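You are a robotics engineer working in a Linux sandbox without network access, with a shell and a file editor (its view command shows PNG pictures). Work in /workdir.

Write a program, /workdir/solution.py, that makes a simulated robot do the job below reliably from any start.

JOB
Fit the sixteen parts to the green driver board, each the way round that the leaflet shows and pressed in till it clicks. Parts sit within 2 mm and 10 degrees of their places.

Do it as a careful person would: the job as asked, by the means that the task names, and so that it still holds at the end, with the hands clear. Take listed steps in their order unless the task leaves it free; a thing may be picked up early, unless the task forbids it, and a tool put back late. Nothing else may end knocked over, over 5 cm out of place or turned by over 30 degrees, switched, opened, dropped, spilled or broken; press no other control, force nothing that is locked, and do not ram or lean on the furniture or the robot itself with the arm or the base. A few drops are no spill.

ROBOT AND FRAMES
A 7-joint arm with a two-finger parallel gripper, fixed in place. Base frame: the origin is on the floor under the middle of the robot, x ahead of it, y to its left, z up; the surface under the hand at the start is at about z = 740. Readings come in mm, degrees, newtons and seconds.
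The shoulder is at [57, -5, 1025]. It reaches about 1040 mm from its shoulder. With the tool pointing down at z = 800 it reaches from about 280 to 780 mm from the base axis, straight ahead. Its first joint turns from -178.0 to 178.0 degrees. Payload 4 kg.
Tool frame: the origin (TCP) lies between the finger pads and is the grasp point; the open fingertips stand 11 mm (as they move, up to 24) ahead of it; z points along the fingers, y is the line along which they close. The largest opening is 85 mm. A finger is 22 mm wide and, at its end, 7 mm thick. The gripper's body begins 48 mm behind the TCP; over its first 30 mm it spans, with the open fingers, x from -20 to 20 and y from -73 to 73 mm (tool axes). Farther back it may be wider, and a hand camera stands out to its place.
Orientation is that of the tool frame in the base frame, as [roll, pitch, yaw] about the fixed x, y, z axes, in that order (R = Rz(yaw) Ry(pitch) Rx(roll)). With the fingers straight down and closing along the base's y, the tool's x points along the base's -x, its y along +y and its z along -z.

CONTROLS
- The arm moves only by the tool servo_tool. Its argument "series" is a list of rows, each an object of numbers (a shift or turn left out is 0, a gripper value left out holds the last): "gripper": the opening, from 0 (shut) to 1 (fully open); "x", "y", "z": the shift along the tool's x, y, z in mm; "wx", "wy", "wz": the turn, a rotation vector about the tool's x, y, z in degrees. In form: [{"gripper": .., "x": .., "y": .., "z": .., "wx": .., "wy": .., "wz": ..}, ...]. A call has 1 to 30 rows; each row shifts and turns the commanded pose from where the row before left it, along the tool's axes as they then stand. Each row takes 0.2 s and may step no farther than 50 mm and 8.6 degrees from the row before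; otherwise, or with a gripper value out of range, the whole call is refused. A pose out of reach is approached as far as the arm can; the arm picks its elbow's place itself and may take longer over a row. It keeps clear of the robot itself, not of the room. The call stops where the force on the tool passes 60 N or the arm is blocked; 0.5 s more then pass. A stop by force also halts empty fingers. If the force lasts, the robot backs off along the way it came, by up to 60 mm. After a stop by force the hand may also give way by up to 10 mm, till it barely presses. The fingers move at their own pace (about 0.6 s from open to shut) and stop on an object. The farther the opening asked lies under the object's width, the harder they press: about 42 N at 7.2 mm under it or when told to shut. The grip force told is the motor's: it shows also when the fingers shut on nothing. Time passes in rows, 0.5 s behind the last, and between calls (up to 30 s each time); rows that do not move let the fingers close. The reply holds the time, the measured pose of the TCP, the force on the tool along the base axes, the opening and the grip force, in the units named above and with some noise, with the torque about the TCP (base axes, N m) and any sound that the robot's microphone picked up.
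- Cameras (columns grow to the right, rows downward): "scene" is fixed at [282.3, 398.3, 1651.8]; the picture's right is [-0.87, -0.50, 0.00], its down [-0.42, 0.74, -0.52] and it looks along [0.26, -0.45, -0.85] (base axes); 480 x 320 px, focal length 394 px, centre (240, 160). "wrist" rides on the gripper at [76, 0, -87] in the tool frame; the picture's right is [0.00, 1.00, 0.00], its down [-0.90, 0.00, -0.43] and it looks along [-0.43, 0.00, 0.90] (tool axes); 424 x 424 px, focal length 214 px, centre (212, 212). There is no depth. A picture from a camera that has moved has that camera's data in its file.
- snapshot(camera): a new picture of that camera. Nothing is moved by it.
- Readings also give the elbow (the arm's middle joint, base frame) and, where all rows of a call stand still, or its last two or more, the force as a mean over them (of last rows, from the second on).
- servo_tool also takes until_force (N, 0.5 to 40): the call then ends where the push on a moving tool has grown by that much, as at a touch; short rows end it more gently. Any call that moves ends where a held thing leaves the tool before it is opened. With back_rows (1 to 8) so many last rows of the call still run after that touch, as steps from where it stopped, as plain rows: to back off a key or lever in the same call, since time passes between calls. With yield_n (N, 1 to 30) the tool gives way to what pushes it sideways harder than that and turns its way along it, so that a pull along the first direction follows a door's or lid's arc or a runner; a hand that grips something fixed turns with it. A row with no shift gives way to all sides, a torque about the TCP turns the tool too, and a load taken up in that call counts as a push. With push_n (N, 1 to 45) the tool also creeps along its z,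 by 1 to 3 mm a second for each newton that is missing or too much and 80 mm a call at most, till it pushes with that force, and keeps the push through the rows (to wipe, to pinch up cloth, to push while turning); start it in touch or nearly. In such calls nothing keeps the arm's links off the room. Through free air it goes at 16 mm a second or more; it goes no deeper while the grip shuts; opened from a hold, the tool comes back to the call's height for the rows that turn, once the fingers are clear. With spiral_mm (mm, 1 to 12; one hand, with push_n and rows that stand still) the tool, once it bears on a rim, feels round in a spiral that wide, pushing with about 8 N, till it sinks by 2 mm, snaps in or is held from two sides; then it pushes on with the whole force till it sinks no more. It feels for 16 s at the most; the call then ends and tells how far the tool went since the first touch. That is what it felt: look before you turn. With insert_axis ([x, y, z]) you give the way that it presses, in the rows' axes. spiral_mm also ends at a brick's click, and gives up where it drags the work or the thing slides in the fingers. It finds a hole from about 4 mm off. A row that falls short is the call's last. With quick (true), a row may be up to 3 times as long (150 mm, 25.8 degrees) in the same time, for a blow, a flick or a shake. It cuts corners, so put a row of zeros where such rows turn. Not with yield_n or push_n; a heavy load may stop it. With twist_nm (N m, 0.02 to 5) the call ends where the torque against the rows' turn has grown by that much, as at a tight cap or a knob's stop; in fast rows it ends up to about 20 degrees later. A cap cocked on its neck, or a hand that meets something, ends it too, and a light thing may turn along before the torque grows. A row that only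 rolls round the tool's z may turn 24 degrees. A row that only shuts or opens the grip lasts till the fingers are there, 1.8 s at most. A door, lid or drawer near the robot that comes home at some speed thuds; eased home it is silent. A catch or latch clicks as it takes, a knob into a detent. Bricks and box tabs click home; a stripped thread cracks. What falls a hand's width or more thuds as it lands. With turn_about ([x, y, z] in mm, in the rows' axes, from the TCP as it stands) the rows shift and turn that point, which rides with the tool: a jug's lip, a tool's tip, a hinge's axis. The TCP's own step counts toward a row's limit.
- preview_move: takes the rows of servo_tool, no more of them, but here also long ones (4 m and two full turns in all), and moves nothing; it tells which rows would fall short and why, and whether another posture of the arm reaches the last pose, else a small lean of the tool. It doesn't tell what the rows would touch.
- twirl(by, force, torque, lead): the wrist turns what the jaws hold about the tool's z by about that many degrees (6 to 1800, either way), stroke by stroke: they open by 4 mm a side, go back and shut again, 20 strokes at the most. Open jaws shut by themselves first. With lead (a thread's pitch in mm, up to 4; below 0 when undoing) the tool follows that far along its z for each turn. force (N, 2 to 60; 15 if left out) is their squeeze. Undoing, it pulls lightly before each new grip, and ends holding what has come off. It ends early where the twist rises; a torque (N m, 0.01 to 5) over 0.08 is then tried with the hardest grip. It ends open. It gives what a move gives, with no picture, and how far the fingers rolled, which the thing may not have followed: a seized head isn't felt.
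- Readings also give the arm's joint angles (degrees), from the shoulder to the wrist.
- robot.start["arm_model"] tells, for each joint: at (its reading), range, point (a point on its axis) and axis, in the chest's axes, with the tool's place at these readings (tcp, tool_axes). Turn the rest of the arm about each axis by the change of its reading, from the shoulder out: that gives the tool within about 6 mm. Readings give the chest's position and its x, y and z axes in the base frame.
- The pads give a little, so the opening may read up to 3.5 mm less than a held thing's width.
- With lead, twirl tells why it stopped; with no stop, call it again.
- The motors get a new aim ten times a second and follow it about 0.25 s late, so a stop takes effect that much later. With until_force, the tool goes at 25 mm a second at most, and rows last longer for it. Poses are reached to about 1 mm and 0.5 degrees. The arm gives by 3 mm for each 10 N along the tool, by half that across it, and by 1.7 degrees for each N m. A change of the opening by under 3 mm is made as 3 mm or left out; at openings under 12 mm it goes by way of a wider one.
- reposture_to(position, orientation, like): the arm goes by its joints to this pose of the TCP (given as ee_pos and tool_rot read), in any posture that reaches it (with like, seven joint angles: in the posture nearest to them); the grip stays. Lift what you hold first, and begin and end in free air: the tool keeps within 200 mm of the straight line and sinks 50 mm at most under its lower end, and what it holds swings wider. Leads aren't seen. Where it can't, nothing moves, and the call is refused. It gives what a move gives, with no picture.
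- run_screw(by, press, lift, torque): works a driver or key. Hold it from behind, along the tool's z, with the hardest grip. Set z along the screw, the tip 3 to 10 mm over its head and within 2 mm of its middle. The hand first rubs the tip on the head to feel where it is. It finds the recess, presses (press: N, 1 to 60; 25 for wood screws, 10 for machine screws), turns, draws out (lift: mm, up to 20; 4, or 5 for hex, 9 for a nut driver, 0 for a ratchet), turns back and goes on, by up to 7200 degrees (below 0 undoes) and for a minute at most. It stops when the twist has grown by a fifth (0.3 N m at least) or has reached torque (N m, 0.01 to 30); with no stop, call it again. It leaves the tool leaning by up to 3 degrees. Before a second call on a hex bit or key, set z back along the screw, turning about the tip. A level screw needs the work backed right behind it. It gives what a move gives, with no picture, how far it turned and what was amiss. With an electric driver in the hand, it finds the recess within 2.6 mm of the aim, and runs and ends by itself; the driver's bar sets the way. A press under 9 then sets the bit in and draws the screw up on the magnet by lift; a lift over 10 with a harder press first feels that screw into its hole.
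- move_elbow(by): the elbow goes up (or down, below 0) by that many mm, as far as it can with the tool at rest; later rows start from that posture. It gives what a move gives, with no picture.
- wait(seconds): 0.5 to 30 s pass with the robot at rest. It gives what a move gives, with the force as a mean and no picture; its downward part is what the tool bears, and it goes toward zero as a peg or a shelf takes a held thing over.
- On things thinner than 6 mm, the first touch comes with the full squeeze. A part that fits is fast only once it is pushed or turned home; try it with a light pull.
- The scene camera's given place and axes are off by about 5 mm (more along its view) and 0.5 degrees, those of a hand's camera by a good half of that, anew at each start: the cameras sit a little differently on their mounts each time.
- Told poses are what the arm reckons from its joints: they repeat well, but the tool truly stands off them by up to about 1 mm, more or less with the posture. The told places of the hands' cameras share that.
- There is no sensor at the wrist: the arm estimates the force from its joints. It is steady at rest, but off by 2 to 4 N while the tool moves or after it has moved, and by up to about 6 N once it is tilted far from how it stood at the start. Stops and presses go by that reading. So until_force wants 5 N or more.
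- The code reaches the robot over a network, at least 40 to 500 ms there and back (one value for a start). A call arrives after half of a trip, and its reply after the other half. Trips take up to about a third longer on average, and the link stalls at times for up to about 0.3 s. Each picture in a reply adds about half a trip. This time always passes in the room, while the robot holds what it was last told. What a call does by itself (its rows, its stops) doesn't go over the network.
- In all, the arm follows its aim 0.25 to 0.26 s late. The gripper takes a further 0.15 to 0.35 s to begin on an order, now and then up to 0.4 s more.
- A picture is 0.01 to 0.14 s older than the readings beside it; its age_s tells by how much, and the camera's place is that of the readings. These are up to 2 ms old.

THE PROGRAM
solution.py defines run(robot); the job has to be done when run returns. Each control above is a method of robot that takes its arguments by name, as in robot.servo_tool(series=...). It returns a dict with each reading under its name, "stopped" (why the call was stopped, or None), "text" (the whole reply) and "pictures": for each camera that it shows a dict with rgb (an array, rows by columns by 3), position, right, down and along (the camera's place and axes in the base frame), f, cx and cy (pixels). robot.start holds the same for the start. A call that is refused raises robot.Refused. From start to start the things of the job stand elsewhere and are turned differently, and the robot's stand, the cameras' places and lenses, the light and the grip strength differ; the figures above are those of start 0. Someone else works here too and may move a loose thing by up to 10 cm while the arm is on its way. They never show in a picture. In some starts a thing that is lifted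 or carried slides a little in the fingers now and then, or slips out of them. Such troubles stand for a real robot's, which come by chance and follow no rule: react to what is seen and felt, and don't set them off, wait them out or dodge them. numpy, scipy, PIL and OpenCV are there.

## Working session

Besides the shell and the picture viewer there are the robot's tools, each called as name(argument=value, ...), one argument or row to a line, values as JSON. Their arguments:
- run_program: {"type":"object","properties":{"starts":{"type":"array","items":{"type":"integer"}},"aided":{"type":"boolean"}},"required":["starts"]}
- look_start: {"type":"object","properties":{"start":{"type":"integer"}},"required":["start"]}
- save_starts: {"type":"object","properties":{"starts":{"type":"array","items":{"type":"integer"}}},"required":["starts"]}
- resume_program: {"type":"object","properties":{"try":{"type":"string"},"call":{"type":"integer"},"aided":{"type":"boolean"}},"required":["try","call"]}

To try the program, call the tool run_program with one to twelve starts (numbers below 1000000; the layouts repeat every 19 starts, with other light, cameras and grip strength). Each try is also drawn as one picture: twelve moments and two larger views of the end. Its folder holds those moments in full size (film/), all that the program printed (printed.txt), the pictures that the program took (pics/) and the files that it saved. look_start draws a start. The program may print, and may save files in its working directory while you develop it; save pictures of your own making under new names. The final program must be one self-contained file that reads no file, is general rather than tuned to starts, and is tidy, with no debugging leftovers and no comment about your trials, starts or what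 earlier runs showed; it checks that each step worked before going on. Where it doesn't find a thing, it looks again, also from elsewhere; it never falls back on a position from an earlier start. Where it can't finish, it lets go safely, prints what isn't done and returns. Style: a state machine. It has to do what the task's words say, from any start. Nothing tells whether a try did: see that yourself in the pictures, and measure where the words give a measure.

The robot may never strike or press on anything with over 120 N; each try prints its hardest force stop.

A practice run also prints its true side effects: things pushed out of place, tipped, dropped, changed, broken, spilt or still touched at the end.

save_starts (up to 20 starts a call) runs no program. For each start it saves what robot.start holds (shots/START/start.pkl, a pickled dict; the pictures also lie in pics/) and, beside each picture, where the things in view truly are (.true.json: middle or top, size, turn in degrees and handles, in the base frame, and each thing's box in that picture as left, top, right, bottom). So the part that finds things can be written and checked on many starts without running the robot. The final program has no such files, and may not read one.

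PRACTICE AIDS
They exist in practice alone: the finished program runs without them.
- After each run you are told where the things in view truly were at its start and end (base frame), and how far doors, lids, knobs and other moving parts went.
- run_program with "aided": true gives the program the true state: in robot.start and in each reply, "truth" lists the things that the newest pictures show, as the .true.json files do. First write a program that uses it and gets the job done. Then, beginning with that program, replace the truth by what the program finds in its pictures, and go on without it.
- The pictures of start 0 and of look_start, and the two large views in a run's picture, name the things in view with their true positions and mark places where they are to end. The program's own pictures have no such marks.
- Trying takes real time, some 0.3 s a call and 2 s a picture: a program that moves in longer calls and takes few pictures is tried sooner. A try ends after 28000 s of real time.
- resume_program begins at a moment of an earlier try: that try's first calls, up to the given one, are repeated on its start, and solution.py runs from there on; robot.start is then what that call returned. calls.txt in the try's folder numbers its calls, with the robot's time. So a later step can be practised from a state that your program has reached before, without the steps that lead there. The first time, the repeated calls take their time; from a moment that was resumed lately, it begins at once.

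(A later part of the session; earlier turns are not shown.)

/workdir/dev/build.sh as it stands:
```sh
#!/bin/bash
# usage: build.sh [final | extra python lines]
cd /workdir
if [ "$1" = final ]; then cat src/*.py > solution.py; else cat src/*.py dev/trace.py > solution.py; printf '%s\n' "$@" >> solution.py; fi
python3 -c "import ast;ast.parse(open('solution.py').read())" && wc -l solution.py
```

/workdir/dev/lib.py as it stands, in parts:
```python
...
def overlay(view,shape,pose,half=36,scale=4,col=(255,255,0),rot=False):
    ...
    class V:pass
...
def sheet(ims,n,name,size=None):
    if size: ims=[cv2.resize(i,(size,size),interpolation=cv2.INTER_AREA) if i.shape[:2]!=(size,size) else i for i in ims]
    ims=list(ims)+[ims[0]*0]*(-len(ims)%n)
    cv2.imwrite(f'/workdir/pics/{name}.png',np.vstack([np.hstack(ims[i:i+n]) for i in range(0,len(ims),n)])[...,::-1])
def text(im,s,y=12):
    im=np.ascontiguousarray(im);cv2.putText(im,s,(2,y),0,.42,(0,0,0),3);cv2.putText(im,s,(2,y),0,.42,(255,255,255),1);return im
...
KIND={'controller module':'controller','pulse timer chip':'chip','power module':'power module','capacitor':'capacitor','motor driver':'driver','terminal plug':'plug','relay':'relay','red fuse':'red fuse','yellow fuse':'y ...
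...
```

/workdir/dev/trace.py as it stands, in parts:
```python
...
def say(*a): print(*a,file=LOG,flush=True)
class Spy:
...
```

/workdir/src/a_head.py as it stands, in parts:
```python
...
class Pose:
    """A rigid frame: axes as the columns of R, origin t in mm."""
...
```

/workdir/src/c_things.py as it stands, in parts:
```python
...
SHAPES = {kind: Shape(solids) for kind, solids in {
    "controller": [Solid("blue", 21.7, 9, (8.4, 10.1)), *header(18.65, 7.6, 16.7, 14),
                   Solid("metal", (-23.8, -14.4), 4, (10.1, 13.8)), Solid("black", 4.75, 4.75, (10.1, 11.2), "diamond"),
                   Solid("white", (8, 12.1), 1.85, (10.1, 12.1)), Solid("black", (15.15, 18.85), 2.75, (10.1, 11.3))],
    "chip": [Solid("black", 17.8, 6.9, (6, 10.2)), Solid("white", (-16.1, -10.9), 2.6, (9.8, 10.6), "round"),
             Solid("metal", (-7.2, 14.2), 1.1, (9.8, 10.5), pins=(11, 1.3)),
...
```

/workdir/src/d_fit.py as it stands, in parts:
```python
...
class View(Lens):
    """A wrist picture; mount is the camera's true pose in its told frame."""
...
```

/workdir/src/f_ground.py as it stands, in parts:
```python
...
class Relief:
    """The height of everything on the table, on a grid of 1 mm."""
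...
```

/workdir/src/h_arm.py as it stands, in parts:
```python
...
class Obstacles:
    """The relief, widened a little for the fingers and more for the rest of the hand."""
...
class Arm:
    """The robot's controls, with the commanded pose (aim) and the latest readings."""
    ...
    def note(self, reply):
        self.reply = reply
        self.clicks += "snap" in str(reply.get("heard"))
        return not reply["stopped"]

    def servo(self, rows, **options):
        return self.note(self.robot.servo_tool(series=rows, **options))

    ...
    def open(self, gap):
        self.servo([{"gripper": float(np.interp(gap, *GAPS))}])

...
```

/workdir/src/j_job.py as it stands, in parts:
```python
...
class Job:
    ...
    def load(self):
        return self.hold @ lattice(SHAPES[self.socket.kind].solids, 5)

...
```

```bash
cd /workdir && cat runs/016_start1/x.txt | cut -c1-110
```

```text
True
arrive                     [-0.4, 0.0, 0.8] [0.31, -0.05, 0.1] [0.2 0.3 0.5] 5.0
[19.8, 35.4, 21.6, 90.0, -15.0, 57.3, 106.3]
down 25                    [-0.2, 0.3, 0.4] [0.21, -0.06, 0.1] [0.  0.9 1.4] 7.5
still                      [-0.2, 0.3, 0.5] [0.21, -0.06, 0.1] [0.  0.6 1.2] 9.1
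still                      [-0.2, 0.3, 0.5] [0.21, -0.06, 0.1] [-0.1  0.8  1.4] 10.8
still                      [-0.2, 0.3, 0.5] [0.21, -0.06, 0.1] [0.  0.6 1.2] 12.4
[1. 0.] 0.3                [-0.5, 0.3, 0.5] [0.21, -0.06, 0.1] [0.  0.7 1.3] 14.1
[1. 0.] 0.3                [-0.8, 0.3, 0.5] [0.21, -0.06, 0.1] [0.  0.5 1.3] 15.7
[1. 0.] 0.3                [-0.4, 0.4, 0.5] [0.21, -0.06, 0.1] [-0.2  0.5  1. ] 17.4
[1. 0.] 0.3                [-0.7, 0.4, 0.5] [0.21, -0.06, 0.1] [-0.1  0.4  0.9] 18.9
[1. 0.] -0.3               [-0.4, 0.4, 0.6] [0.21, -0.06, 0.1] [-0.3  0.5  0.8] 20.5
[1. 0.] -0.3               [-0.1, 0.4, 0.6] [0.21, -0.06, 0.1] [-0.1  0.6  0.9] 22.0
[1. 0.] -0.3               [0.3, 0.4, 0.6] [0.21, -0.06, 0.1] [-0.1  0.4  0.8] 23.6
[1. 0.] -0.3               [0.1, 0.2, 0.4] [0.21, -0.06, 0.1] [0.6 0.6 0.4] 25.1
[1. 0.] 1.0                [-0.2, 0.7, 0.2] [0.21, -0.06, 0.1] [0.5 0.4 0.5] 26.8
[1. 0.] -1.0               [0.0, 0.2, 0.4] [0.21, -0.06, 0.1] [1.5 0.3 0.5] 28.4
[0. 1.] 0.3                [-0.7, 0.7, 0.4] [0.21, -0.06, 0.1] [1.3 0.6 0.6] 30.0
[0. 1.] 0.3                [-0.7, 0.3, 0.3] [0.21, -0.06, 0.1] [1.  0.4 0.5] 31.6
[0. 1.] 0.3                [-0.7, 0.0, 0.4] [0.21, -0.06, 0.1] [1.1 0.6 0.7] 33.1
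[0. 1.] 0.3                [0.5, 0.0, 0.3] [0.21, -0.06, 0.1] [ 0.3  0.2 -0.2] 34.7
[0. 1.] -0.3               [0.6, 0.3, 0.4] [0.21, -0.06, 0.1] [ 0.6  0.2 -0.4] 36.4
[0. 1.] -0.3               [-0.6, 0.3, 0.4] [0.21, -0.06, 0.1] [ 0.1  0.5 -0.3] 38.0
[0. 1.] -0.3               [-0.6, 0.6, 0.2] [0.21, -0.06, 0.1] [ 0.2  0.5 -0.1] 39.5
[0. 1.] -0.3               [-0.6, 0.9, 0.3] [0.21, -0.06, 0.1] [ 0.2  0.5 -0.3] 41.1
[0. 1.] 1.0                [-0.6, -0.1, 0.3] [0.21, -0.06, 0.1] [ 0.2  0.6 -0.3] 42.7
[0. 1.] -1.0               [-0.6, 0.9, 0.3] [0.21, -0.06, 0.1] [ 0.2  0.5 -0.3] 44.3
down2                      [0.0, 0.0, -0.1] [0.21, -0.06, 0.1] [ 0.3  0.6 -0.1] 46.3
down2                      [0.0, -0.1, 0.2] [0.21, -0.06, 0.1] [1.  0.5 0.3] 48.2
loop (0, 0, 0)             [-0.1, 0.3, -0.2] [0.21, -0.06, 0.1] [-0.7 -1.   1.8] 50.8
  on down 3                [0.0, 0.2, 0.0] [0.21, -0.06, 0.1] [0.4 0.3 1.6] 53.0
  on down 3                [-0.6, -0.2, -0.5] [0.21, -0.06, 0.1] [0.7 1.1 0.5] 55.1
loop (0.4, 0, 0)           [0.0, 0.3, -0.4] [0.31, -0.05, 0.1] [ 0.5  0.4 -0.3] 57.9
  on down 3                [-0.2, 0.2, -0.6] [0.21, -0.06, 0.1] [1.5 0.4 1.7] 60.1
  on down 3                [0.0, 0.2, -0.5] [0.21, -0.06, 0.1] [0.  0.1 2.3] 62.3
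loop (0, 0.4, 0)           [-0.8, 0.3, -1.2] [0.21, -0.06, 0.1] [ 1.9 -0.3  0.8] 65.1
  on down 3                [-0.6, 0.0, -1.3] [0.21, -0.06, 0.1] [1.  0.4 1.1] 67.2
  on down 3                [-0.4, 0.2, -1.6] [0.21, -0.06, 0.1] [ 2.4 -0.8  1.6] 69.5
loop (-0.5, -0.5, 0)       [0.0, 0.0, -1.2] [0.21, -0.06, 0.1] [ 0.3 -0.4  1.4] 72.3
  on down 3                [0.2, 0.1, -1.5] [0.21, -0.06, 0.1] [ 0.3 -0.1  1.3] 74.5
  on down 3                [-0.4, -0.4, -1.9] [0.21, -0.06, 0.1] [1.6 0.4 1. ] 76.7
loop (0, 0, 0)             [-0.3, 0.2, -2.2] [0.21, -0.06, 0.1] [-0.4 -0.2  1. ] 79.6
  on down 3                [-0.4, -0.1, -1.9] [0.21, -0.06, 0.1] [-0.1 -0.5  1.1] 81.8
  on down 3                [0.2, -0.1, -2.0] [0.21, -0.06, 0.1] [0.  0.  0.7] 84.0
True
arrive                     [-0.7, 0.6, -2.0] [0.2, -0.01, -0.1] [-0.2  0.5  0.1] 88.4
[12.5, 60.3, 42.6, 45.3, -36.4, 84.0, 14.4]
down 25                    [0.1, 0.4, -1.5] [0.2, -0.01, 0.0] [-1.4  0.   1. ] 90.7
still                      [0.1, 0.4, -1.4] [0.2, -0.01, 0.0] [-1.4  0.   1.1] 92.3
still                      [0.1, 0.4, -1.4] [0.2, -0.01, 0.0] [-1.5 -0.1  1.1] 94.0
still                      [0.1, 0.4, -1.4] [0.2, -0.01, 0.0] [-1.5 -0.2  1.1] 95.5
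[1. 0.] 0.3                [-0.2, 0.4, -1.4] [0.2, -0.01, 0.0] [-1.4 -0.1  1.2] 97.2
[1. 0.] 0.3                [-0.5, 0.3, -1.4] [0.2, -0.01, 0.0] [-1.4  0.2  1.1] 98.8
[1. 0.] 0.3                [-0.8, 0.4, -1.4] [0.2, -0.01, 0.0] [-1.4  0.1  1.2] 100.3
[1. 0.] 0.3                [-0.1, 0.0, -1.5] [0.2, -0.01, 0.0] [-0.6 -1.1  0.6] 101.9
[1. 0.] -0.3               [0.2, 0.0, -1.3] [0.2, -0.01, 0.0] [-0.7 -1.1  0.7] 103.6
[1. 0.] -0.3               [-0.6, 0.4, -1.4] [0.2, -0.01, 0.0] [ 1.1 -1.3  0.9] 105.2
[1. 0.] -0.3               [-0.4, 0.4, -1.5] [0.2, -0.01, 0.0] [ 1.2 -1.2  0.9] 106.7
[1. 0.] -0.3               [-0.1, 0.4, -1.4] [0.2, -0.01, 0.0] [ 1.1 -1.2  1. ] 108.4
[1. 0.] 1.0                [-1.1, 0.4, -1.5] [0.2, -0.01, 0.0] [ 1.2 -1.2  0.9] 110.0
[1. 0.] -1.0               [-0.1, 0.4, -1.5] [0.2, -0.01, 0.0] [ 0.9 -1.1  1.1] 111.6
[0. 1.] 0.3                [-0.1, 0.1, -1.5] [0.2, -0.01, 0.0] [ 1.  -1.3  1.1] 113.2
[0. 1.] 0.3                [-0.1, -0.2, -1.5] [0.2, -0.01, 0.0] [ 1.2 -1.2  1. ] 114.8
[0. 1.] 0.3                [-0.5, 0.5, -1.3] [0.2, -0.01, 0.0] [ 1.9 -0.4  1.4] 116.3
[0. 1.] 0.3                [-0.6, 0.2, -1.4] [0.2, -0.01, 0.0] [ 2.1 -0.4  1.4] 117.9
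[0. 1.] -0.3               [-0.6, 0.5, -1.4] [0.2, -0.01, 0.0] [ 2.  -0.2  1.3] 119.6
[0. 1.] -0.3               [-0.6, 0.8, -1.4] [0.2, -0.01, 0.0] [ 1.7 -0.5  1.4] 121.2
[0. 1.] -0.3               [-0.1, -0.1, -1.7] [0.2, -0.01, 0.0] [ 0.9 -0.8  0.9] 122.7
[0. 1.] -0.3               [-0.1, 0.2, -1.5] [0.2, -0.01, 0.0] [ 1.  -0.7  0.7] 124.5
[0. 1.] 1.0                [-0.7, 0.2, -1.5] [0.2, -0.01, 0.0] [ 1.3 -0.6  1.2] 126.1
[0. 1.] -1.0               [-0.2, 0.4, -1.4] [0.2, -0.01, 0.0] [ 1.3 -0.4  0.9] 127.8
down2                      [0.0, 0.4, -1.3] [0.2, -0.01, 0.0] [ 2.6 -0.1  2. ] 129.8
down2                      [-0.6, 0.0, -1.7] [0.2, -0.01, 0.0] [ 1.7 -0.3  0.9] 131.8
loop (0, 0, 0)             [-0.2, 0.3, -2.0] [0.2, -0.01, 0.0] [ 1.3 -1.1 -0.2] 134.4
  on down 3                [-0.2, 0.2, -2.1] [0.2, -0.01, 0.0] [ 0.6 -0.9  0.4] 136.6
  on down 3                [-0.1, -0.1, -2.0] [0.2, -0.01, 0.0] [ 0.4 -0.7  0.9] 138.7
loop (0.4, 0, 0)           [-0.5, 0.4, -2.6] [0.2, -0.01, 0.0] [ 1.2 -0.7  1.9] 141.7
  on down 3                [-0.2, 0.6, -2.5] [0.2, -0.01, 0.0] [1.1 0.2 2. ] 143.8
  on down 3                [0.1, 0.5, -2.6] [0.2, -0.01, 0.0] [0.6 0.9 1.9] 145.9
loop (0, 0.4, 0)           [-0.5, 0.1, -2.7] [0.2, -0.01, 0.0] [ 1.  -0.2  0.2] 148.8
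  on down 3                [-0.3, 0.1, -3.1] [0.2, -0.01, 0.0] [ 2.1 -0.5  0.9] 151.0
  on down 3                [-0.5, 0.4, -2.9] [0.2, -0.01, 0.0] [ 1.6 -0.4  1.6] 153.2
loop (-0.5, -0.5, 0)       [-0.1, 0.2, -3.3] [0.2, -0.01, 0.0] [ 0.2 -0.2  2. ] 156.0
  on down 3                [-0.3, 0.0, -3.5] [0.2, -0.01, 0.0] [ 1.1 -0.4  2. ] 158.2
  on down 3                [-0.1, 0.3, -3.4] [0.2, -0.01, 0.0] [ 1.  -0.8  2.9] 160.5
loop (0, 0, 0)             [-0.7, 0.5, -3.8] [0.2, -0.01, 0.0] [ 0.8 -0.7  1.2] 163.3
  on down 3                [-0.7, 0.6, -3.9] [0.2, -0.01, 0.0] [ 0.2 -0.9  0.4] 165.5
  on down 3                [-0.3, 0.6, -3.9] [0.2, -0.01, 0.0] [0.9 0.3 0.6] 167.6
```

```bash
cd /workdir && cat > dev/x_pos.py <<'E'
def run(robot):
    spy=Spy(robot);arm=Arm(spy);obs=Obstacles(Relief(np.full(Relief.SIZE, 790, "f4")))
    arm.servo([dict(x=-30.,y=40.,z=20.)]*7+[{'x':0.}]*3)
    p0=np.array(arm.reply['ee_pos']);say(p0,arm.reply['tool_rot'])
    c=np.zeros(3);last=None
    def step(d,rest=2,**k):
        nonlocal c,last
        c=c+d;arm.servo([dict(x=-d[0],y=d[1],z=-d[2])]+[{'x':0.}]*rest,**k);r=arm.reply;m=np.array(r['ee_pos'])-p0
        if last is None or np.abs(m-last).max()>.15: say('cmd',c,'meas',m,'err',m-c,r['tool_rot'],r['joint angles'],r['elbow'])
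        last=m
    for d in (X,Y,Z):
        say('sweep',d)
        for s in [.2]*16+[-.2]*16: step(d*s)
    say('big steps')
    for d in ([5,0,0],[-5,0,0],[0,5,0],[0,-5,0],[0,0,5],[0,0,-5],[.3,0,5],[0,0,-5],[.3,0,5],[0,0,-5],[.3,0,5],[0,0,-5],[.3,0,5],[0,0,-5],[0,0,5],[0,0,-5],[0,0,5],[0,0,-5]): step(np.array(d,float))
E
dev/build.sh "$(cat dev/x_pos.py)"
```

```text
2141 solution.py
```

run_program(
  starts=[1],
)

```text
start 1: the program crashed; ended at 1 s after 1 calls; force stops 0; side effects: none; picture: runs/017_start1/film.png
truly, at the start (base frame, mm): driver board middle [586.0, 146.0, 761.0], turned 100.0 degrees; controller module middle [756.0, 77.0, 756.0], turned 86.0 degrees; pulse timer chip middle [798.0, 392.0, 754.0], turned 56.0 degrees; power module middle [714.0, -23.0, 765.0], turned 88.0 degrees; capacitor middle [683.0, -79.0, 763.0], turned 26.0 degrees; motor driver middle [802.0, 225.0, 759.0], turned -34.0 degrees; terminal plug middle [572.0, 328.0, 765.0], turned 38.0 degrees; motor driver middle [686.0, 510.0, 759.0], turned -18.0 degrees; terminal plug middle [627.0, 363.0, 765.0], turned -122.0 degrees; motor driver middle [553.0, 460.0, 765.0], turned -90.0 degrees; terminal plug middle [520.0, 489.0, 759.0], turned -103.0 degrees; motor driver middle [626.0, 526.0, 750.0], turned -106.0 degrees; terminal plug middle [514.0, 419.0, 759.0], turned 117.0 degrees; relay middle [748.0, 149.0, 765.0], turned 105.0 degrees; red fuse middle [565.0, -172.0, 751.0], turned 139.0 degrees; relay middle [530.0, -143.0, 765.0], turned 129.0 degrees
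truly, at the end (base frame, mm): driver board middle [586.0, 146.0, 761.0], turned 100.0 degrees; controller module middle [756.0, 77.0, 756.0], turned 86.0 degrees; pulse timer chip middle [798.0, 392.0, 754.0], turned 56.0 degrees; power module middle [714.0, -23.0, 765.0], turned 88.0 degrees; capacitor middle [683.0, -79.0, 763.0], turned 26.0 degrees; motor driver middle [802.0, 225.0, 759.0], turned -34.0 degrees; terminal plug middle [572.0, 328.0, 765.0], turned 38.0 degrees; motor driver middle [686.0, 510.0, 759.0], turned -18.0 degrees; terminal plug middle [627.0, 363.0, 765.0], turned -122.0 degrees; motor driver middle [553.0, 460.0, 765.0], turned -90.0 degrees; terminal plug middle [520.0, 489.0, 759.0], turned -103.0 degrees; motor driver middle [626.0, 526.0, 750.0], turned -106.0 degrees; terminal plug middle [514.0, 419.0, 759.0], turned 117.0 degrees; relay middle [748.0, 149.0, 765.0], turned 105.0 degrees; red fuse middle [565.0, -172.0, 751.0], turned 139.0 degrees; relay middle [530.0, -143.0, 765.0], turned 129.0 degrees
Traceback (most recent call last):
  File "solution.py", line 2129, in run
    arm.servo([dict(x=-30.,y=40.,z=20.)]*7+[{'x':0.}]*3)
    ~~~~~~~~~^^^^^^^^^^^^^^^^^^^^^^^^^^^^^^^^^^^^^^^^^^^
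  File "solution.py", line 1230, in servo
    return self.note(self.robot.servo_tool(series=rows, **options))
                     ~~~~~~~~~~~~~~~~~~~~~^^^^^^^^^^^^^^^^^^^^^^^^
  File "solution.py", line 2064, in f
    s.n+=1;o=getattr(s.r,name)(**k)
             ~~~~~~~~~~~~~~~~~^^^^^
Refused: row 1 steps farther than a row can; nothing moved
```

```bash
cd /workdir && cat runs/017_start1/x.txt | cut -c1-190
```

```text
(no output)
```

```bash
cd /workdir && sed -i 's/dict(x=-30.,y=40.,z=20.)\]\*7/dict(x=-20.,y=30.,z=14.)]*10/' dev/x_pos.py && dev/build.sh "$(cat dev/x_pos.py)"
```

```text
2141 solution.py
```

run_program(
  starts=[1],
)

```text
start 1: the program ran to its end; ended at 190 s after 115 calls; force stops 0; side effects: none; picture: runs/018_start1/film.png
truly, at the start (base frame, mm): driver board middle [586.0, 146.0, 761.0], turned 100.0 degrees; controller module middle [756.0, 77.0, 756.0], turned 86.0 degrees; pulse timer chip middle [798.0, 392.0, 754.0], turned 56.0 degrees; power module middle [714.0, -23.0, 765.0], turned 88.0 degrees; capacitor middle [683.0, -79.0, 763.0], turned 26.0 degrees; motor driver middle [802.0, 225.0, 759.0], turned -34.0 degrees; terminal plug middle [572.0, 328.0, 765.0], turned 38.0 degrees; motor driver middle [686.0, 510.0, 759.0], turned -18.0 degrees; terminal plug middle [627.0, 363.0, 765.0], turned -122.0 degrees; motor driver middle [553.0, 460.0, 765.0], turned -90.0 degrees; terminal plug middle [520.0, 489.0, 759.0], turned -103.0 degrees; motor driver middle [626.0, 526.0, 750.0], turned -106.0 degrees; terminal plug middle [514.0, 419.0, 759.0], turned 117.0 degrees; relay middle [748.0, 149.0, 765.0], turned 105.0 degrees; red fuse middle [565.0, -172.0, 751.0], turned 139.0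 degrees; relay middle [530.0, -143.0, 765.0], turned 129.0 degrees
truly, at the end (base frame, mm): driver board middle [586.0, 146.0, 761.0], turned 100.0 degrees; controller module middle [756.0, 77.0, 756.0], turned 86.0 degrees; pulse timer chip middle [798.0, 392.0, 754.0], turned 56.0 degrees; power module middle [714.0, -23.0, 765.0], turned 88.0 degrees; capacitor middle [683.0, -79.0, 763.0], turned 26.0 degrees; motor driver middle [802.0, 225.0, 759.0], turned -34.0 degrees; terminal plug middle [572.0, 328.0, 765.0], turned 38.0 degrees; motor driver middle [686.0, 510.0, 759.0], turned -18.0 degrees; terminal plug middle [627.0, 363.0, 765.0], turned -122.0 degrees; motor driver middle [553.0, 460.0, 765.0], turned -90.0 degrees; terminal plug middle [520.0, 489.0, 759.0], turned -103.0 degrees; motor driver middle [626.0, 526.0, 750.0], turned -106.0 degrees; terminal plug middle [514.0, 419.0, 759.0], turned 117.0 degrees; relay middle [748.0, 149.0, 765.0], turned 105.0 degrees; red fuse middle [565.0, -172.0, 751.0], turned 139.0 degrees; relay middle [530.0, -143.0, 765.0], turned 129.0 degrees
```

```bash
cd /workdir && cat runs/018_start1/x.txt | cut -c1-190
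```

```text
[429.6 587.4 961.9] [179.8, 0.2, 179.9]
sweep [1. 0. 0.]
cmd [0.2 0.  0. ] meas [ 0.  -0.2  0.3] err [-0.2 -0.2  0.3] [179.7, 0.2, 179.9] [57.7, 68.8, 1.3, 3.7, -1.3, 107.2, 122.3] [274.0, 329.0, 1177.0]
cmd [0.4 0.  0. ] meas [ 0.  -0.3 -0.4] err [-0.4 -0.3 -0.4] [179.8, 0.1, 179.9] [57.7, 68.8, 1.3, 3.7, -1.3, 107.2, 122.3] [274.0, 329.0, 1177.0]
cmd [0.6 0.  0. ] meas [ 0.7  0.1 -0.5] err [ 0.1  0.1 -0.5] [179.7, 0.2, 179.9] [57.7, 69.4, 1.3, 2.4, -1.3, 107.8, 122.3] [275.1, 330.1, 1173.0]
cmd [1.6 0.  0. ] meas [ 1.4 -0.7 -0.4] err [-0.2 -0.7 -0.4] [179.8, 0.1, 179.9] [57.6, 69.5, 1.3, 2.3, -1.3, 108.0, 122.4] [275.9, 329.9, 1172.0]
cmd [2. 0. 0.] meas [ 1.9 -0.2 -0.8] err [-0.1 -0.2 -0.8] [179.7, 0.2, 179.9] [57.6, 69.8, 1.3, 1.4, -1.3, 108.4, 122.4] [276.1, 329.8, 1170.1]
cmd [2.2 0.  0. ] meas [ 1.9 -0.2 -0.6] err [-0.3 -0.2 -0.6] [179.7, 0.2, 179.9] [57.6, 69.8, 1.3, 1.4, -1.3, 108.4, 122.4] [276.1, 329.8, 1170.1]
cmd [1.4 0.  0. ] meas [ 0.6 -0.2 -0.6] err [-0.8 -0.2 -0.6] [179.7, 0.1, 179.9] [57.7, 69.9, 1.3, 1.3, -1.3, 108.5, 122.3] [276.1, 331.0, 1169.1]
cmd [1.2 0.  0. ] meas [ 0.7 -0.2 -0.4] err [-0.5 -0.2 -0.4] [179.7, 0.1, 179.9] [57.7, 69.9, 1.3, 1.3, -1.3, 108.5, 122.3] [275.9, 331.1, 1170.1]
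cmd [0.8 0.  0. ] meas [ 0.7 -0.2 -0.3] err [-0.1 -0.2 -0.3] [179.7, 0.2, 179.9] [57.7, 69.2, 1.4, 2.7, -1.4, 107.7, 122.3] [274.8, 330.0, 1174.0]
cmd [0.4 0.  0. ] meas [-0.3 -0.6 -0.6] err [-0.7 -0.6 -0.6] [179.8, 0.1, 179.9] [57.8, 68.2, 1.5, 5.1, -1.5, 106.4, 122.3] [272.8, 328.1, 1180.8]
sweep [0. 1. 0.]
cmd [0.  0.4 0. ] meas [ 0.1  0.3 -0.6] err [ 0.1 -0.1 -0.6] [179.7, 0.1, 179.9] [57.7, 69.4, 1.5, 2.4, -1.5, 107.9, 122.2] [274.9, 330.0, 1173.1]
cmd [0.  1.2 0. ] meas [-0.7  1.2 -0.8] err [-0.7  0.  -0.8] [179.7, 0.2, 179.9] [57.8, 69.7, 1.5, 1.7, -1.5, 108.2, 122.1] [275.0, 331.0, 1169.8]
cmd [0.  1.4 0. ] meas [-0.7  1.2 -0.6] err [-0.7 -0.2 -0.6] [179.7, 0.2, 179.9] [57.8, 69.7, 1.5, 1.7, -1.5, 108.2, 122.1] [275.2, 331.0, 1171.1]
cmd [0.  2.6 0. ] meas [-1.3  1.7 -1.1] err [-1.3 -0.9 -1.1] [179.7, 0.2, 179.9] [57.9, 70.0, 1.6, 1.2, -1.6, 108.5, 122.1] [275.0, 332.1, 1169.1]
cmd [0.  2.8 0. ] meas [-0.2  1.9 -0.9] err [-0.2 -0.9 -0.9] [179.6, 0.2, 179.9] [57.8, 70.0, 1.6, 1.2, -1.6, 108.4, 122.1] [275.0, 332.1, 1169.1]
cmd [0.  1.8 0. ] meas [ 0.2  1.3 -1.1] err [ 0.2 -0.5 -1.1] [179.6, 0.2, 179.9] [57.8, 70.0, 1.6, 1.2, -1.6, 108.5, 122.2] [275.0, 332.1, 1169.1]
cmd [0. 1. 0.] meas [-0.7  0.8 -0.9] err [-0.7 -0.2 -0.9] [179.7, 0.2, 179.9] [57.8, 68.9, 1.9, 3.6, -1.9, 107.2, 122.2] [273.1, 329.9, 1176.0]
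cmd [0.  0.6 0. ] meas [-0.3  0.  -0.9] err [-0.3 -0.6 -0.9] [179.7, 0.1, 179.9] [57.8, 68.3, 1.8, 5.0, -1.8, 106.4, 122.3] [272.9, 327.9, 1180.1]
sweep [0. 0. 1.]
cmd [0.  0.  0.2] meas [-0.2 -0.1  0.3] err [-0.2 -0.1  0.1] [179.7, 0.2, 179.9] [57.8, 68.2, 1.8, 5.0, -1.8, 106.4, 122.3] [273.1, 327.9, 1181.1]
cmd [0.  0.  1.2] meas [-0.2  0.1  1.1] err [-0.2  0.1 -0.1] [179.6, 0.2, 179.9] [57.8, 68.4, 1.9, 4.4, -1.8, 106.8, 122.3] [273.2, 328.0, 1180.0]
cmd [0.  0.  2.2] meas [-0.3  0.   2. ] err [-0.3 -0.  -0.2] [179.6, 0.2, 179.9] [57.8, 68.6, 1.9, 3.6, -1.9, 107.3, 122.3] [273.7, 329.1, 1178.0]
cmd [0.  0.  3.2] meas [-0.5  0.   3. ] err [-0.5 -0.  -0.2] [179.6, 0.2, 179.9] [57.8, 68.9, 1.9, 2.8, -1.9, 107.8, 122.2] [274.0, 329.0, 1175.9]
cmd [0.  0.  2.8] meas [-0.4  0.   1.8] err [-0.4 -0.  -1. ] [179.7, 0.2, 179.9] [57.8, 69.0, 1.9, 2.9, -1.9, 107.8, 122.2] [274.0, 329.0, 1175.9]
cmd [0.  0.  1.8] meas [-0.6 -0.5  1.1] err [-0.6 -0.5 -0.7] [179.7, 0.2, 179.9] [57.8, 67.9, 1.7, 5.4, -1.6, 106.3, 122.3] [272.0, 327.1, 1182.9]
cmd [0.  0.  1.6] meas [-0.7 -0.5  0.9] err [-0.7 -0.5 -0.7] [179.7, 0.2, 179.9] [57.8, 68.0, 1.7, 5.4, -1.6, 106.3, 122.3] [272.0, 327.1, 1182.9]
cmd [0.  0.  0.8] meas [-0.5 -0.2  0.4] err [-0.5 -0.2 -0.4] [179.7, 0.2, 179.9] [57.8, 67.6, 1.7, 6.3, -1.6, 105.7, 122.3] [271.9, 326.0, 1185.0]
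big steps
cmd [5. 0. 0.] meas [ 4.4 -0.7 -1. ] err [-0.6 -0.7 -1. ] [179.5, 0.3, 179.9] [57.4, 69.6, 1.7, 2.0, -1.7, 107.9, 122.6] [276.8, 329.0, 1171.0]
cmd [0. 0. 0.] meas [-0.6 -0.5 -0.1] err [-0.6 -0.5 -0.1] [179.7, 0.2, 179.9] [57.8, 67.2, 1.4, 7.3, -1.3, 105.1, 122.3] [270.8, 325.1, 1187.8]
cmd [0. 5. 0.] meas [-1.6  3.7 -1.3] err [-1.6 -1.3 -1.3] [179.4, 0.3, 179.9] [58.0, 70.0, 1.5, 1.2, -1.5, 108.2, 121.9] [274.2, 332.0, 1168.9]
cmd [0. 0. 0.] meas [-0.2 -0.3 -0.8] err [-0.2 -0.3 -0.8] [179.5, 0.2, 179.9] [57.8, 66.8, 1.8, 8.4, -1.7, 104.3, 122.3] [271.0, 325.1, 1190.0]
cmd [0. 0. 5.] meas [-0.3  0.   4.1] err [-0.3  0.  -0.9] [179.5, 0.2, 179.9] [57.7, 69.0, 1.9, 2.4, -1.9, 108.0, 122.2] [273.9, 328.9, 1176.0]
cmd [0. 0. 0.] meas [-0.4  0.  -0.3] err [-0.4  0.  -0.3] [179.7, 0.2, 179.9] [57.8, 67.9, 2.1, 5.7, -2.0, 106.0, 122.3] [272.0, 327.0, 1183.2]
cmd [0.3 0.  5. ] meas [-0.6 -0.6  3.9] err [-0.9 -0.6 -1.1] [179.6, 0.2, 179.9] [57.8, 68.8, 2.1, 2.9, -2.1, 107.9, 122.3] [274.0, 329.1, 1177.2]
cmd [0.3 0.  0. ] meas [-0.3  0.  -0.3] err [-0.6  0.  -0.3] [179.6, 0.2, 179.9] [58.0, 67.8, 5.6, 5.9, -5.4, 105.9, 122.5] [271.0, 327.9, 1183.2]
cmd [0.6 0.  5. ] meas [ 0.1 -1.1  4.2] err [-0.5 -1.1 -0.8] [179.6, 0.2, 179.9] [57.8, 68.7, 5.6, 2.9, -5.5, 108.0, 122.4] [273.8, 329.0, 1177.0]
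cmd [0.6 0.  0. ] meas [ 0.  -0.3 -0.2] err [-0.6 -0.3 -0.2] [179.7, 0.2, 179.9] [58.2, 67.7, 10.5, 6.0, -10.2, 106.0, 122.9] [269.9, 328.1, 1183.0]
cmd [0.9 0.  5. ] meas [-0.2 -0.6  3.9] err [-1.1 -0.6 -1.1] [179.6, 0.2, 179.9] [57.9, 68.8, 10.5, 2.5, -10.3, 108.2, 122.5] [273.0, 329.9, 1175.8]
cmd [0.9 0.  0. ] meas [ 0.4 -0.1 -0.7] err [-0.5 -0.1 -0.7] [179.7, 0.1, 179.9] [58.1, 68.3, 10.6, 4.6, -10.4, 106.8, 122.7] [271.9, 329.1, 1179.0]
cmd [1.2 0.  5. ] meas [ 0.6 -0.9  3.8] err [-0.6 -0.9 -1.2] [179.6, 0.2, 179.9] [57.8, 69.1, 10.6, 1.9, -10.5, 108.6, 122.5] [273.8, 330.1, 1173.9]
cmd [1.2 0.  0. ] meas [ 0.3 -0.3 -0.5] err [-0.9 -0.3 -0.5] [179.7, 0.2, 179.9] [58.1, 68.1, 11.1, 5.1, -10.8, 106.6, 122.8] [270.8, 329.0, 1180.1]
cmd [1.2 0.  5. ] meas [ 0.1 -0.6  4.3] err [-1.1 -0.6 -0.7] [179.6, 0.2, 179.9] [57.8, 69.0, 11.0, 2.1, -10.9, 108.5, 122.5] [274.0, 330.1, 1175.1]
cmd [1.2 0.  0. ] meas [ 0.5 -0.2 -0.5] err [-0.7 -0.2 -0.5] [179.7, 0.2, 179.9] [58.2, 68.3, 13.9, 4.4, -13.6, 107.0, 122.9] [270.9, 329.9, 1178.8]
cmd [1.2 0.  5. ] meas [ 0.3 -0.7  4.1] err [-0.9 -0.7 -0.9] [179.6, 0.2, 179.9] [57.8, 69.3, 13.9, 1.2, -13.8, 109.1, 122.4] [275.1, 331.1, 1172.0]
cmd [1.2 0.  0. ] meas [ 0.2 -0.2 -0.4] err [-1.  -0.2 -0.4] [179.7, 0.2, 179.9] [58.3, 67.9, 14.0, 5.5, -13.6, 106.4, 123.0] [270.0, 328.9, 1181.9]
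```

```bash
cd /workdir && cat > dev/x_pos.py <<'E'
def run(robot):
    spy=Spy(robot);arm=Arm(spy);obs=Obstacles(Relief(np.full(Relief.SIZE, 790, "f4")))
    arm.note(spy.reposture_to(position=[560,20,860],orientation=[180,0,180]))
    arm.servo([{'x':0.}]*3)
    p0=np.array(arm.reply['ee_pos']);say(p0,arm.reply['tool_rot'],arm.reply['joint angles'],robot.start['pictures']['scene']['right'],robot.start['chest position'])
    c=np.zeros(3);D=[]
    def step(d,rest=1,**k):
        nonlocal c
        c=c+d;arm.servo([dict(x=-d[0],y=d[1],z=-d[2])]+[{'x':0.}]*rest,**k);r=arm.reply;D.append((c,np.array(r['ee_pos'])-p0,r['tool_rot'],r['joint angles']))
    for j in range(9):
        for i in range(16): step(X*.2*(-1)**j)
        step(Y*.3)
    for ax in ('wx','wy','wz'):
        o=[]
        for i in range(14): arm.servo([{ax:.1 if i<9 else -.1},{'x':0.}]);o.append(arm.reply['tool_rot']['wx wy wz'.split().index(ax)])
        say(ax,o,arm.reply['ee_pos'])
    pickle.dump(D,open('d.pkl','wb'))
E
dev/build.sh "$(cat dev/x_pos.py)"
```

```text
2143 solution.py
```

run_program(
  starts=[0,1],
)

```text
start 0: the program ran to its end; ended at 269 s after 197 calls; force stops 0; side effects: none; picture: runs/019_start0/film.png
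truly, at the start (base frame, mm): driver board middle [514.0, -128.0, 761.0], turned 59.0 degrees; controller module middle [762.0, -160.0, 756.0], turned -137.0 degrees; pulse timer chip middle [693.0, 250.0, 760.0], turned -136.0 degrees; power module middle [694.0, -102.0, 759.0], turned -63.0 degrees; capacitor middle [550.0, -338.0, 757.0], turned 56.0 degrees; motor driver middle [742.0, 79.0, 759.0], turned 28.0 degrees; terminal plug middle [532.0, 130.0, 757.0], turned 172.0 degrees; motor driver middle [623.0, 54.0, 759.0], turned 152.0 degrees; terminal plug middle [610.0, 298.0, 759.0], turned 2.0 degrees; motor driver middle [590.0, 224.0, 765.0], turned -25.0 degrees; terminal plug middle [610.0, 331.0, 750.0], turned -118.0 degrees; motor driver middle [474.0, 161.0, 750.0], turned 163.0 degrees; terminal plug middle [534.0, 215.0, 759.0], turned 146.0 degrees; relay middle [798.0, -55.0, 765.0], turned -114.0 degrees; red fuse middle [672.0, -397.0, 747.0], turned 96.0 degrees; relay middle [794.0, -369.0, 765.0], turned 150.0 degrees
truly, at the end (base frame, mm): driver board middle [514.0, -128.0, 761.0], turned 59.0 degrees; controller module middle [762.0, -160.0, 756.0], turned -137.0 degrees; pulse timer chip middle [693.0, 250.0, 760.0], turned -136.0 degrees; capacitor middle [550.0, -338.0, 757.0], turned 56.0 degrees; motor driver middle [742.0, 79.0, 759.0], turned 28.0 degrees; terminal plug middle [532.0, 130.0, 757.0], turned 172.0 degrees; motor driver middle [623.0, 54.0, 759.0], turned 152.0 degrees; terminal plug middle [610.0, 298.0, 759.0], turned 2.0 degrees; motor driver middle [590.0, 224.0, 765.0], turned -25.0 degrees; terminal plug middle [610.0, 331.0, 750.0], turned -118.0 degrees; motor driver middle [474.0, 161.0, 750.0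], turned 163.0 degrees; terminal plug middle [534.0, 215.0, 759.0], turned 146.0 degrees; relay middle [798.0, -55.0, 765.0], turned -114.0 degrees; driver project board middle [660.0, -39.0, 751.0], turned -91.0 degrees; leaflet middle [944.0, -44.0, 873.0], turned -87.0 degrees

start 1: the program ran to its end; ended at 280 s after 197 calls; force stops 0; side effects: none; picture: runs/019_start1/film.png
truly, at the start (base frame, mm): driver board middle [586.0, 146.0, 761.0], turned 100.0 degrees; controller module middle [756.0, 77.0, 756.0], turned 86.0 degrees; pulse timer chip middle [798.0, 392.0, 754.0], turned 56.0 degrees; power module middle [714.0, -23.0, 765.0], turned 88.0 degrees; capacitor middle [683.0, -79.0, 763.0], turned 26.0 degrees; motor driver middle [802.0, 225.0, 759.0], turned -34.0 degrees; terminal plug middle [572.0, 328.0, 765.0], turned 38.0 degrees; motor driver middle [686.0, 510.0, 759.0], turned -18.0 degrees; terminal plug middle [627.0, 363.0, 765.0], turned -122.0 degrees; motor driver middle [553.0, 460.0, 765.0], turned -90.0 degrees; terminal plug middle [520.0, 489.0, 759.0], turned -103.0 degrees; motor driver middle [626.0, 526.0, 750.0], turned -106.0 degrees; terminal plug middle [514.0, 419.0, 759.0], turned 117.0 degrees; relay middle [748.0, 149.0, 765.0], turned 105.0 degrees; red fuse middle [565.0, -172.0, 751.0], turned 139.0 degrees; relay middle [530.0, -143.0, 765.0], turned 129.0 degrees
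truly, at the end (base frame, mm): driver board middle [586.0, 146.0, 761.0], turned 100.0 degrees; controller module middle [756.0, 77.0, 756.0], turned 86.0 degrees; pulse timer chip middle [798.0, 392.0, 754.0], turned 56.0 degrees; power module middle [714.0, -23.0, 765.0], turned 88.0 degrees; capacitor middle [683.0, -79.0, 763.0], turned 26.0 degrees; motor driver middle [802.0, 225.0, 759.0], turned -34.0 degrees; terminal plug middle [572.0, 328.0, 765.0], turned 38.0 degrees; motor driver middle [686.0, 510.0, 759.0], turned -18.0 degrees; terminal plug middle [627.0, 363.0, 765.0], turned -122.0 degrees; motor driver middle [553.0, 460.0, 765.0], turned -90.0 degrees; terminal plug middle [520.0, 489.0, 759.0], turned -103.0 degrees; motor driver middle [626.0, 526.0, 750.0], turned -106.0 degrees; terminal plug middle [514.0, 419.0, 759.0], turned 117.0 degrees; relay middle [748.0, 149.0, 765.0], turned 105.0 degrees; red fuse middle [565.0, -172.0, 751.0], turned 139.0 degrees; relay middle [530.0, -143.0, 765.0], turned 129.0 degrees
```

```bash
cd /workdir && cat runs/019_start*/x.txt | cut -c1-190; python3 - <<'E'
import pickle,numpy as np
for s in (0,1):
    D=pickle.load(open(f'runs/019_start{s}/d.pkl','rb'));last=np.ones(3)*9;line=''
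    for c,m,r,j in D:
        if np.abs(m-last).max()>.25: line+='c(%.1f,%.1f)>(%.1f,%.1f,%.1f) '%(*c[:2],*m)
        last=m
    print(line)
E
```

```text
    #1 repos  [560.3  20.3 860.4] F [ 0.  -1.7  0.1] gap 85.0  
[560.3  20.1 860.5] [180.0, -0.2, 179.8] [34.7, 47.2, 57.2, 92.1, -42.9, 65.2, -147.0] [-0.9 -0.5  0. ] [0.2, -0.1, 1024.9]
wx [180.0, 180.0, -179.6, -179.6, -179.6, -179.6, -179.6, -179.6, -179.2, -179.1, -179.1, -179.1, -179.1, -179.6] [562.9, 22.9, 860.2]
wy [-0.3, -0.3, -0.3, -0.3, -0.3, -0.3, -0.7, -0.7, -0.9, -0.9, -0.9, -0.9, -0.6, -0.6] [563.1, 22.4, 859.8]
wz [-179.9, 179.6, 179.6, 179.6, 179.6, 179.6, 179.1, 179.1, 179.1, 179.1, 179.1, 179.1, 179.6, 179.6] [563.1, 22.3, 859.8]
    #1 repos  [560.2  19.7 860. ] F [0.3 0.2 0.4] gap 85.3  
[560.2  20.  860. ] [-180.0, -0.1, 179.9] [-28.6, 50.4, -56.5, 89.4, 44.9, 65.3, 141.9] [ 0.5 -0.9  0. ] [-0.1, 0.0, 1024.7]
wx [-180.0, -180.0, -179.6, -179.6, -179.6, -179.6, -179.6, -179.2, -179.2, -179.2, -179.2, -179.2, -179.2, -179.2] [563.6, 22.6, 859.9]
wy [-0.3, -0.3, -0.3, -0.3, -0.3, -0.3, -0.7, -0.7, -0.7, -0.7, -0.7, -0.7, -0.7, -0.3] [563.5, 22.7, 859.9]
wz [179.8, 179.8, 179.8, 179.8, 179.3, 179.3, 179.3, 179.3, 179.3, 179.3, 179.3, 179.3, 179.3, 179.3] [563.6, 22.7, 859.9]
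c(0.2,0.0)>(0.0,0.0,0.0) c(1.0,0.0)>(0.8,0.3,-0.3) c(1.8,0.0)>(1.4,-0.7,-0.2) c(2.2,0.0)>(2.1,-0.1,-0.1) c(3.2,0.3)>(2.9,0.4,-0.1) c(2.6,0.3)>(2.5,0.2,-0.2) c(2.0,0.3)>(1.6,-0.2,-0.2) c(1.4,0.3)>(1.1,0.7,-0.1) c(0.8,0.3)>(0.3,0.2,-0.5) c(1.2,0.6)>(1.4,0.6,-0.5) c(2.4,0.6)>(2.5,0.3,-0.5) c(2.2,0.9)>(2.1,1.1,-0.2) c(1.6,0.9)>(1.6,0.9,-0.3) c(1.0,0.9)>(0.6,0.2,-0.4) c(0.2,0.9)>(0.3,1.2,-0.3) c(1.2,1.2)>(1.6,0.9,-0.4) c(2.4,1.2)>(2.4,1.6,-0.4) c(1.8,1.5)>(1.6,1.1,-0.3) c(1.2,1.5)>(1.2,1.8,-0.4) c(0.8,1.5)>(0.7,1.6,-0.3) c(0.6,1.5)>(0.7,1.6,-0.6) c(0.0,1.5)>(-0.3,1.0,-0.3) c(0.4,1.8)>(0.5,1.6,-0.7) c(1.4,1.8)>(1.2,2.0,-0.4) c(2.2,1.8)>(1.9,1.2,-0.3) c(2.6,1.8)>(2.6,1.7,-0.4) c(2.0,2.1)>(1.3,2.4,-0.4) c(0.8,2.1)>(0.3,1.8,-0.2) c(0.0,2.1)>(0.1,2.4,-0.5) c(1.2,2.4)>(1.4,2.3,-0.5) c(2.2,2.4)>(2.4,2.6,-0.5) c(3.2,2.7)>(2.8,3.1,-0.2) 
c(0.2,0.0)>(0.0,0.0,0.0) c(1.0,0.0)>(0.8,-0.1,0.1) c(1.8,0.0)>(1.6,0.7,-0.2) c(2.2,0.0)>(2.0,-0.5,-0.1) c(2.8,0.0)>(3.0,0.2,0.0) c(2.2,0.3)>(1.5,0.6,0.1) c(1.0,0.3)>(0.5,0.0,0.0) c(0.0,0.3)>(-0.5,0.3,-0.2) c(0.6,0.6)>(0.6,0.7,-0.2) c(1.6,0.6)>(1.3,0.7,-0.1) c(2.4,0.6)>(2.3,1.3,0.2) c(3.0,0.6)>(3.0,0.2,0.1) c(2.8,0.9)>(2.3,0.9,0.2) c(1.8,0.9)>(1.8,0.8,0.1) c(1.2,0.9)>(0.8,0.5,-0.1) c(0.4,0.9)>(0.2,1.4,0.0) c(0.0,0.9)>(-0.8,0.8,0.1) c(0.2,1.2)>(0.2,1.4,0.0) c(1.4,1.2)>(1.0,1.3,0.0) c(2.2,1.2)>(1.8,1.7,0.2) c(2.6,1.2)>(2.6,0.9,0.4) c(3.2,1.2)>(3.6,1.3,0.3) c(2.6,1.5)>(2.4,1.6,0.0) c(1.8,1.5)>(1.5,1.2,0.1) c(1.2,1.5)>(0.8,2.1,0.0) c(0.6,1.5)>(0.1,1.5,-0.1) c(0.8,1.8)>(0.9,1.8,-0.2) c(2.0,1.8)>(1.8,1.7,0.2) c(2.8,1.8)>(2.6,2.2,0.2) c(2.2,2.1)>(1.9,1.9,0.0) c(2.0,2.1)>(1.9,2.1,-0.3) c(1.4,2.1)>(1.2,1.6,-0.1) c(1.0,2.1)>(0.7,2.5,-0.1) c(0.2,2.1)>(-0.3,1.9,-0.1) c(0.6,2.4)>(0.7,2.6,-0.1) c(1.8,2.4)>(1.4,2.3,-0.2) c(2.4,2.4)>(2.5,2.7,-0.1) 
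```

```bash
cd /workdir
cat dev/lib.py; ls runs/015_start1/pics | head -5; ls runs/015_start1/pics | wc -l
```

```text
import glob,os,pickle,json,sys,time
os.environ.setdefault('OPENBLAS_NUM_THREADS','1')
for _f in sorted(glob.glob('/workdir/src/*.py')): exec(compile(open(_f).read(),_f,'exec'))
def overlay(view,shape,pose,half=36,scale=4,col=(255,255,0),rot=False):
    uv,_=view.project(pose@shape.middle);l,t=(uv-half).astype(int)
    pad=cv2.copyMakeBorder(view.rgb,200,200,200,200,0);l=int(np.clip(l,-190,540));t=int(np.clip(t,-190,540))
    im=cv2.resize((255*(pad[t+200:t+200+2*half,l+200:l+200+2*half]/255.)**.8).astype('u1'),None,fx=scale,fy=scale,interpolation=cv2.INTER_CUBIC)
    class V:pass
    v=Lens(view.camera,view.f*scale,(1,1));v.centre=(view.centre-(l,t))*scale
    lab,_=shape.draw(v,pose,(0,0,im.shape[1],im.shape[0]))
    rnd=np.array([s.form=='round' for s in shape.solids]+[False])[lab//FACES]&(lab%FACES>1);lab=np.where(rnd,lab//FACES*FACES+2,lab)
    pins=np.array([bool(s.pins) for s in shape.solids]+[False])[lab//FACES];lab=np.where(pins,lab//FACES*FACES,lab)
    e=(lab!=np.roll(lab,1,0))|(lab!=np.roll(lab,1,1));im[e]=(im[e]*.5+np.array(col)*.5).astype('u1')
    return im[::-1,::-1] if rot else im
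def sheet(ims,n,name,size=None):
    if size: ims=[cv2.resize(i,(size,size),interpolation=cv2.INTER_AREA) if i.shape[:2]!=(size,size) else i for i in ims]
    ims=list(ims)+[ims[0]*0]*(-len(ims)%n)
    cv2.imwrite(f'/workdir/pics/{name}.png',np.vstack([np.hstack(ims[i:i+n]) for i in range(0,len(ims),n)])[...,::-1])
def text(im,s,y=12):
    im=np.ascontiguousarray(im);cv2.putText(im,s,(2,y),0,.42,(0,0,0),3);cv2.putText(im,s,(2,y),0,.42,(255,255,255),1);return im
np.set_printoptions(precision=2,suppress=True,linewidth=170)
def load(d):
    D=pickle.load(open(d+'/log.pkl','rb'))
    for l in D['log']:
        if l['pic']['rgb'].ndim<3: l['pic']['rgb']=cv2.imdecode(l['pic']['rgb'],1)
    return D
def mosaic(views,z,x0=380,x1=1000,y0=-560,y1=700,s=1.2):
    yy,xx=np.meshgrid(np.arange(y1,y0,-1/s),np.arange(x1,x0,-1/s));W=np.dstack([xx,yy,xx*0+z]);best=xx*0;out=np.zeros((*xx.shape,3),'u1')
    for v in views:
        uv,d=v.project(W);u,w=(uv-.5).astype('f4').transpose(2,0,1)
        ok=cv2.remap((~grow(np.isfinite(v.fingers),6)).astype('u1'),u,w,0)>0;sc=ok/np.linalg.norm(W-v.camera.t,axis=-1)
        m=sc>best;out[m]=cv2.remap(v.rgb,u,w,cv2.INTER_CUBIC)[m];best=np.maximum(best,sc)
    return out
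DATA={int(d.split('start')[1]):d for d in glob.glob('/workdir/runs/00[789]_start*')}
KIND={'controller module':'controller','pulse timer chip':'chip','power module':'power module','capacitor':'capacitor','motor driver':'driver','terminal plug':'plug','relay':'relay','red fuse':'red fuse','yellow fuse':'yellow fuse'}
def pmap(f,xs):
    import multiprocessing as mp
    with mp.get_context('fork').Pool(2) as p: return p.map(f,xs,1)
def pk(p): return (p.R,p.t)
def outline(view,bodies,scale=2,im=None,col=(255,255,0)):
    if im is None: im=cv2.resize((255*(view.rgb/255.)**.8).astype('u1'),None,fx=scale,fy=scale,interpolation=cv2.INTER_CUBIC)
    v=Lens(view.camera,view.f*scale,im.shape[1::-1]);v.centre=view.centre*scale
    for sh,p in bodies:
        w=sh.window(v,p,2)
        if w is None: continue
        m=(sh.draw(v,p,w)[0]>=0).astype('u1');e=m>cv2.erode(m,np.ones((3,3),'u1'));c=im[w[1]:w[3],w[0]:w[2]];c[e]=(c[e]*.4+np.array(col)*.6).astype('u1')
    return im
def calib(s,_c={}):
    if not _c:_c.update(pickle.load(open('/workdir/dev/cal2.pkl','rb')))
    return [Pose(*p) for p in _c[s]]
def world(s):
    D=load(DATA[s]);b,m=calib(s);vs=[View(l['pic'],l['gap'],m) for l in D['log'] if l['tag']=='survey'];T=find_tray(vs);G=Ground(vs,T,find_leaflet(vs,T))
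    socks=[(k.shape,b@k.mouth) for k in SOCKETS];rel=G.relief.with_bodies([(BOARD_SHAPE,b)]+socks);close={}
    for l in D['log']:
        if isinstance(l['tag'],tuple): close.setdefault(l['tag'],[]).append(View(l['pic'],l['gap'],m))
    return D,b,vs,G,socks,rel,close
def instances(kind):
    M={}
    for o in pickle.load(open('/workdir/dev/inst.pkl','rb')):
        if o['k']==kind:
            m=M.setdefault(o['s'],calib(o['s'])[1]);yield o,[View({**p,'rgb':cv2.imdecode(p['rgb'],1)},g,m) for p,g in o['views']],Pose(*o['pose'])
000_scene.json
000_scene.png
000_wrist.json
000_wrist.png
004_wrist.json
562
```

```bash
cd /workdir && cat runs/015_start1/pics/114_wrist.json; cat >> dev/lib.py <<'E'
class Run:
    "a traced run: views by call number, estimates, truth"
    def __init__(s,d):
        s.d='/workdir/runs/'+d;s.EV,s.S=pickle.load(open(s.d+'/ev.pkl','rb'));s.V={e[1]:e for e in s.EV if e[0]=='view'};s.mounts={}
    def view(s,n):
        j=json.load(open(f'{s.d}/pics/{n:03d}_wrist.json'));j=j.get('camera',j);j['rgb']=cv2.imread(f'{s.d}/pics/{n:03d}_wrist.png')[...,::-1].copy()
        e=s.V[n];m=s.mounts.setdefault(e[3][1].tobytes(),Pose(*e[3]));v=View(j,e[2],m);v.n=n;return v
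    def get(s,tag,n): return [e for e in s.EV if e[0]==tag and (e[1]==n or isinstance(e[1],list) and e[1][-1]==n)]
    def truth(s,n,name): return [t for t in s.V[n][4] or [] if KIND.get(t['name'],t['name'])==name]
    def state(s,n): return s.S[max(k for k in s.S if k!='ground' and k<=n)]
E
cat > dev/r1.py <<'E'
exec(open('/workdir/dev/lib.py').read())
ims=[]
for d,ns in (('015_start1',(97,112,114)),('015_start3',(51,88,90)),('015_start0',(172,186,189))):
    r=Run(d)
    for n in ns:
        v=r.view(n);e=r.get('hand',n)[0];p=Pose(*e[3]);sh=SHAPES[e[2]]
        im=overlay(v,sh,p,48,4);ims.append(text(im,f'{d} {n}'))
        t=r.truth(n,'controller');print(d,n,'est mid',p@sh.middle,'foot',(p@sh.tips)[:,2].min().round(1),'tcp',v.tool.t,t and (t[0]['centre'],t[0]['foot_top_z']))
sheet(ims,3,'r1')
E
python3 dev/r1.py
```

```text
cat: runs/015_start1/pics/114_wrist.json: No such file or directory
Traceback (most recent call last):
  File "/workdir/dev/r1.py", line 6, in <module>
    v=r.view(n);e=r.get('hand',n)[0];p=Pose(*e[3]);sh=SHAPES[e[2]]
  File "<string>", line 67, in view
FileNotFoundError: [Errno 2] No such file or directory: '/workdir/runs/015_start1/pics/097_wrist.json'
```

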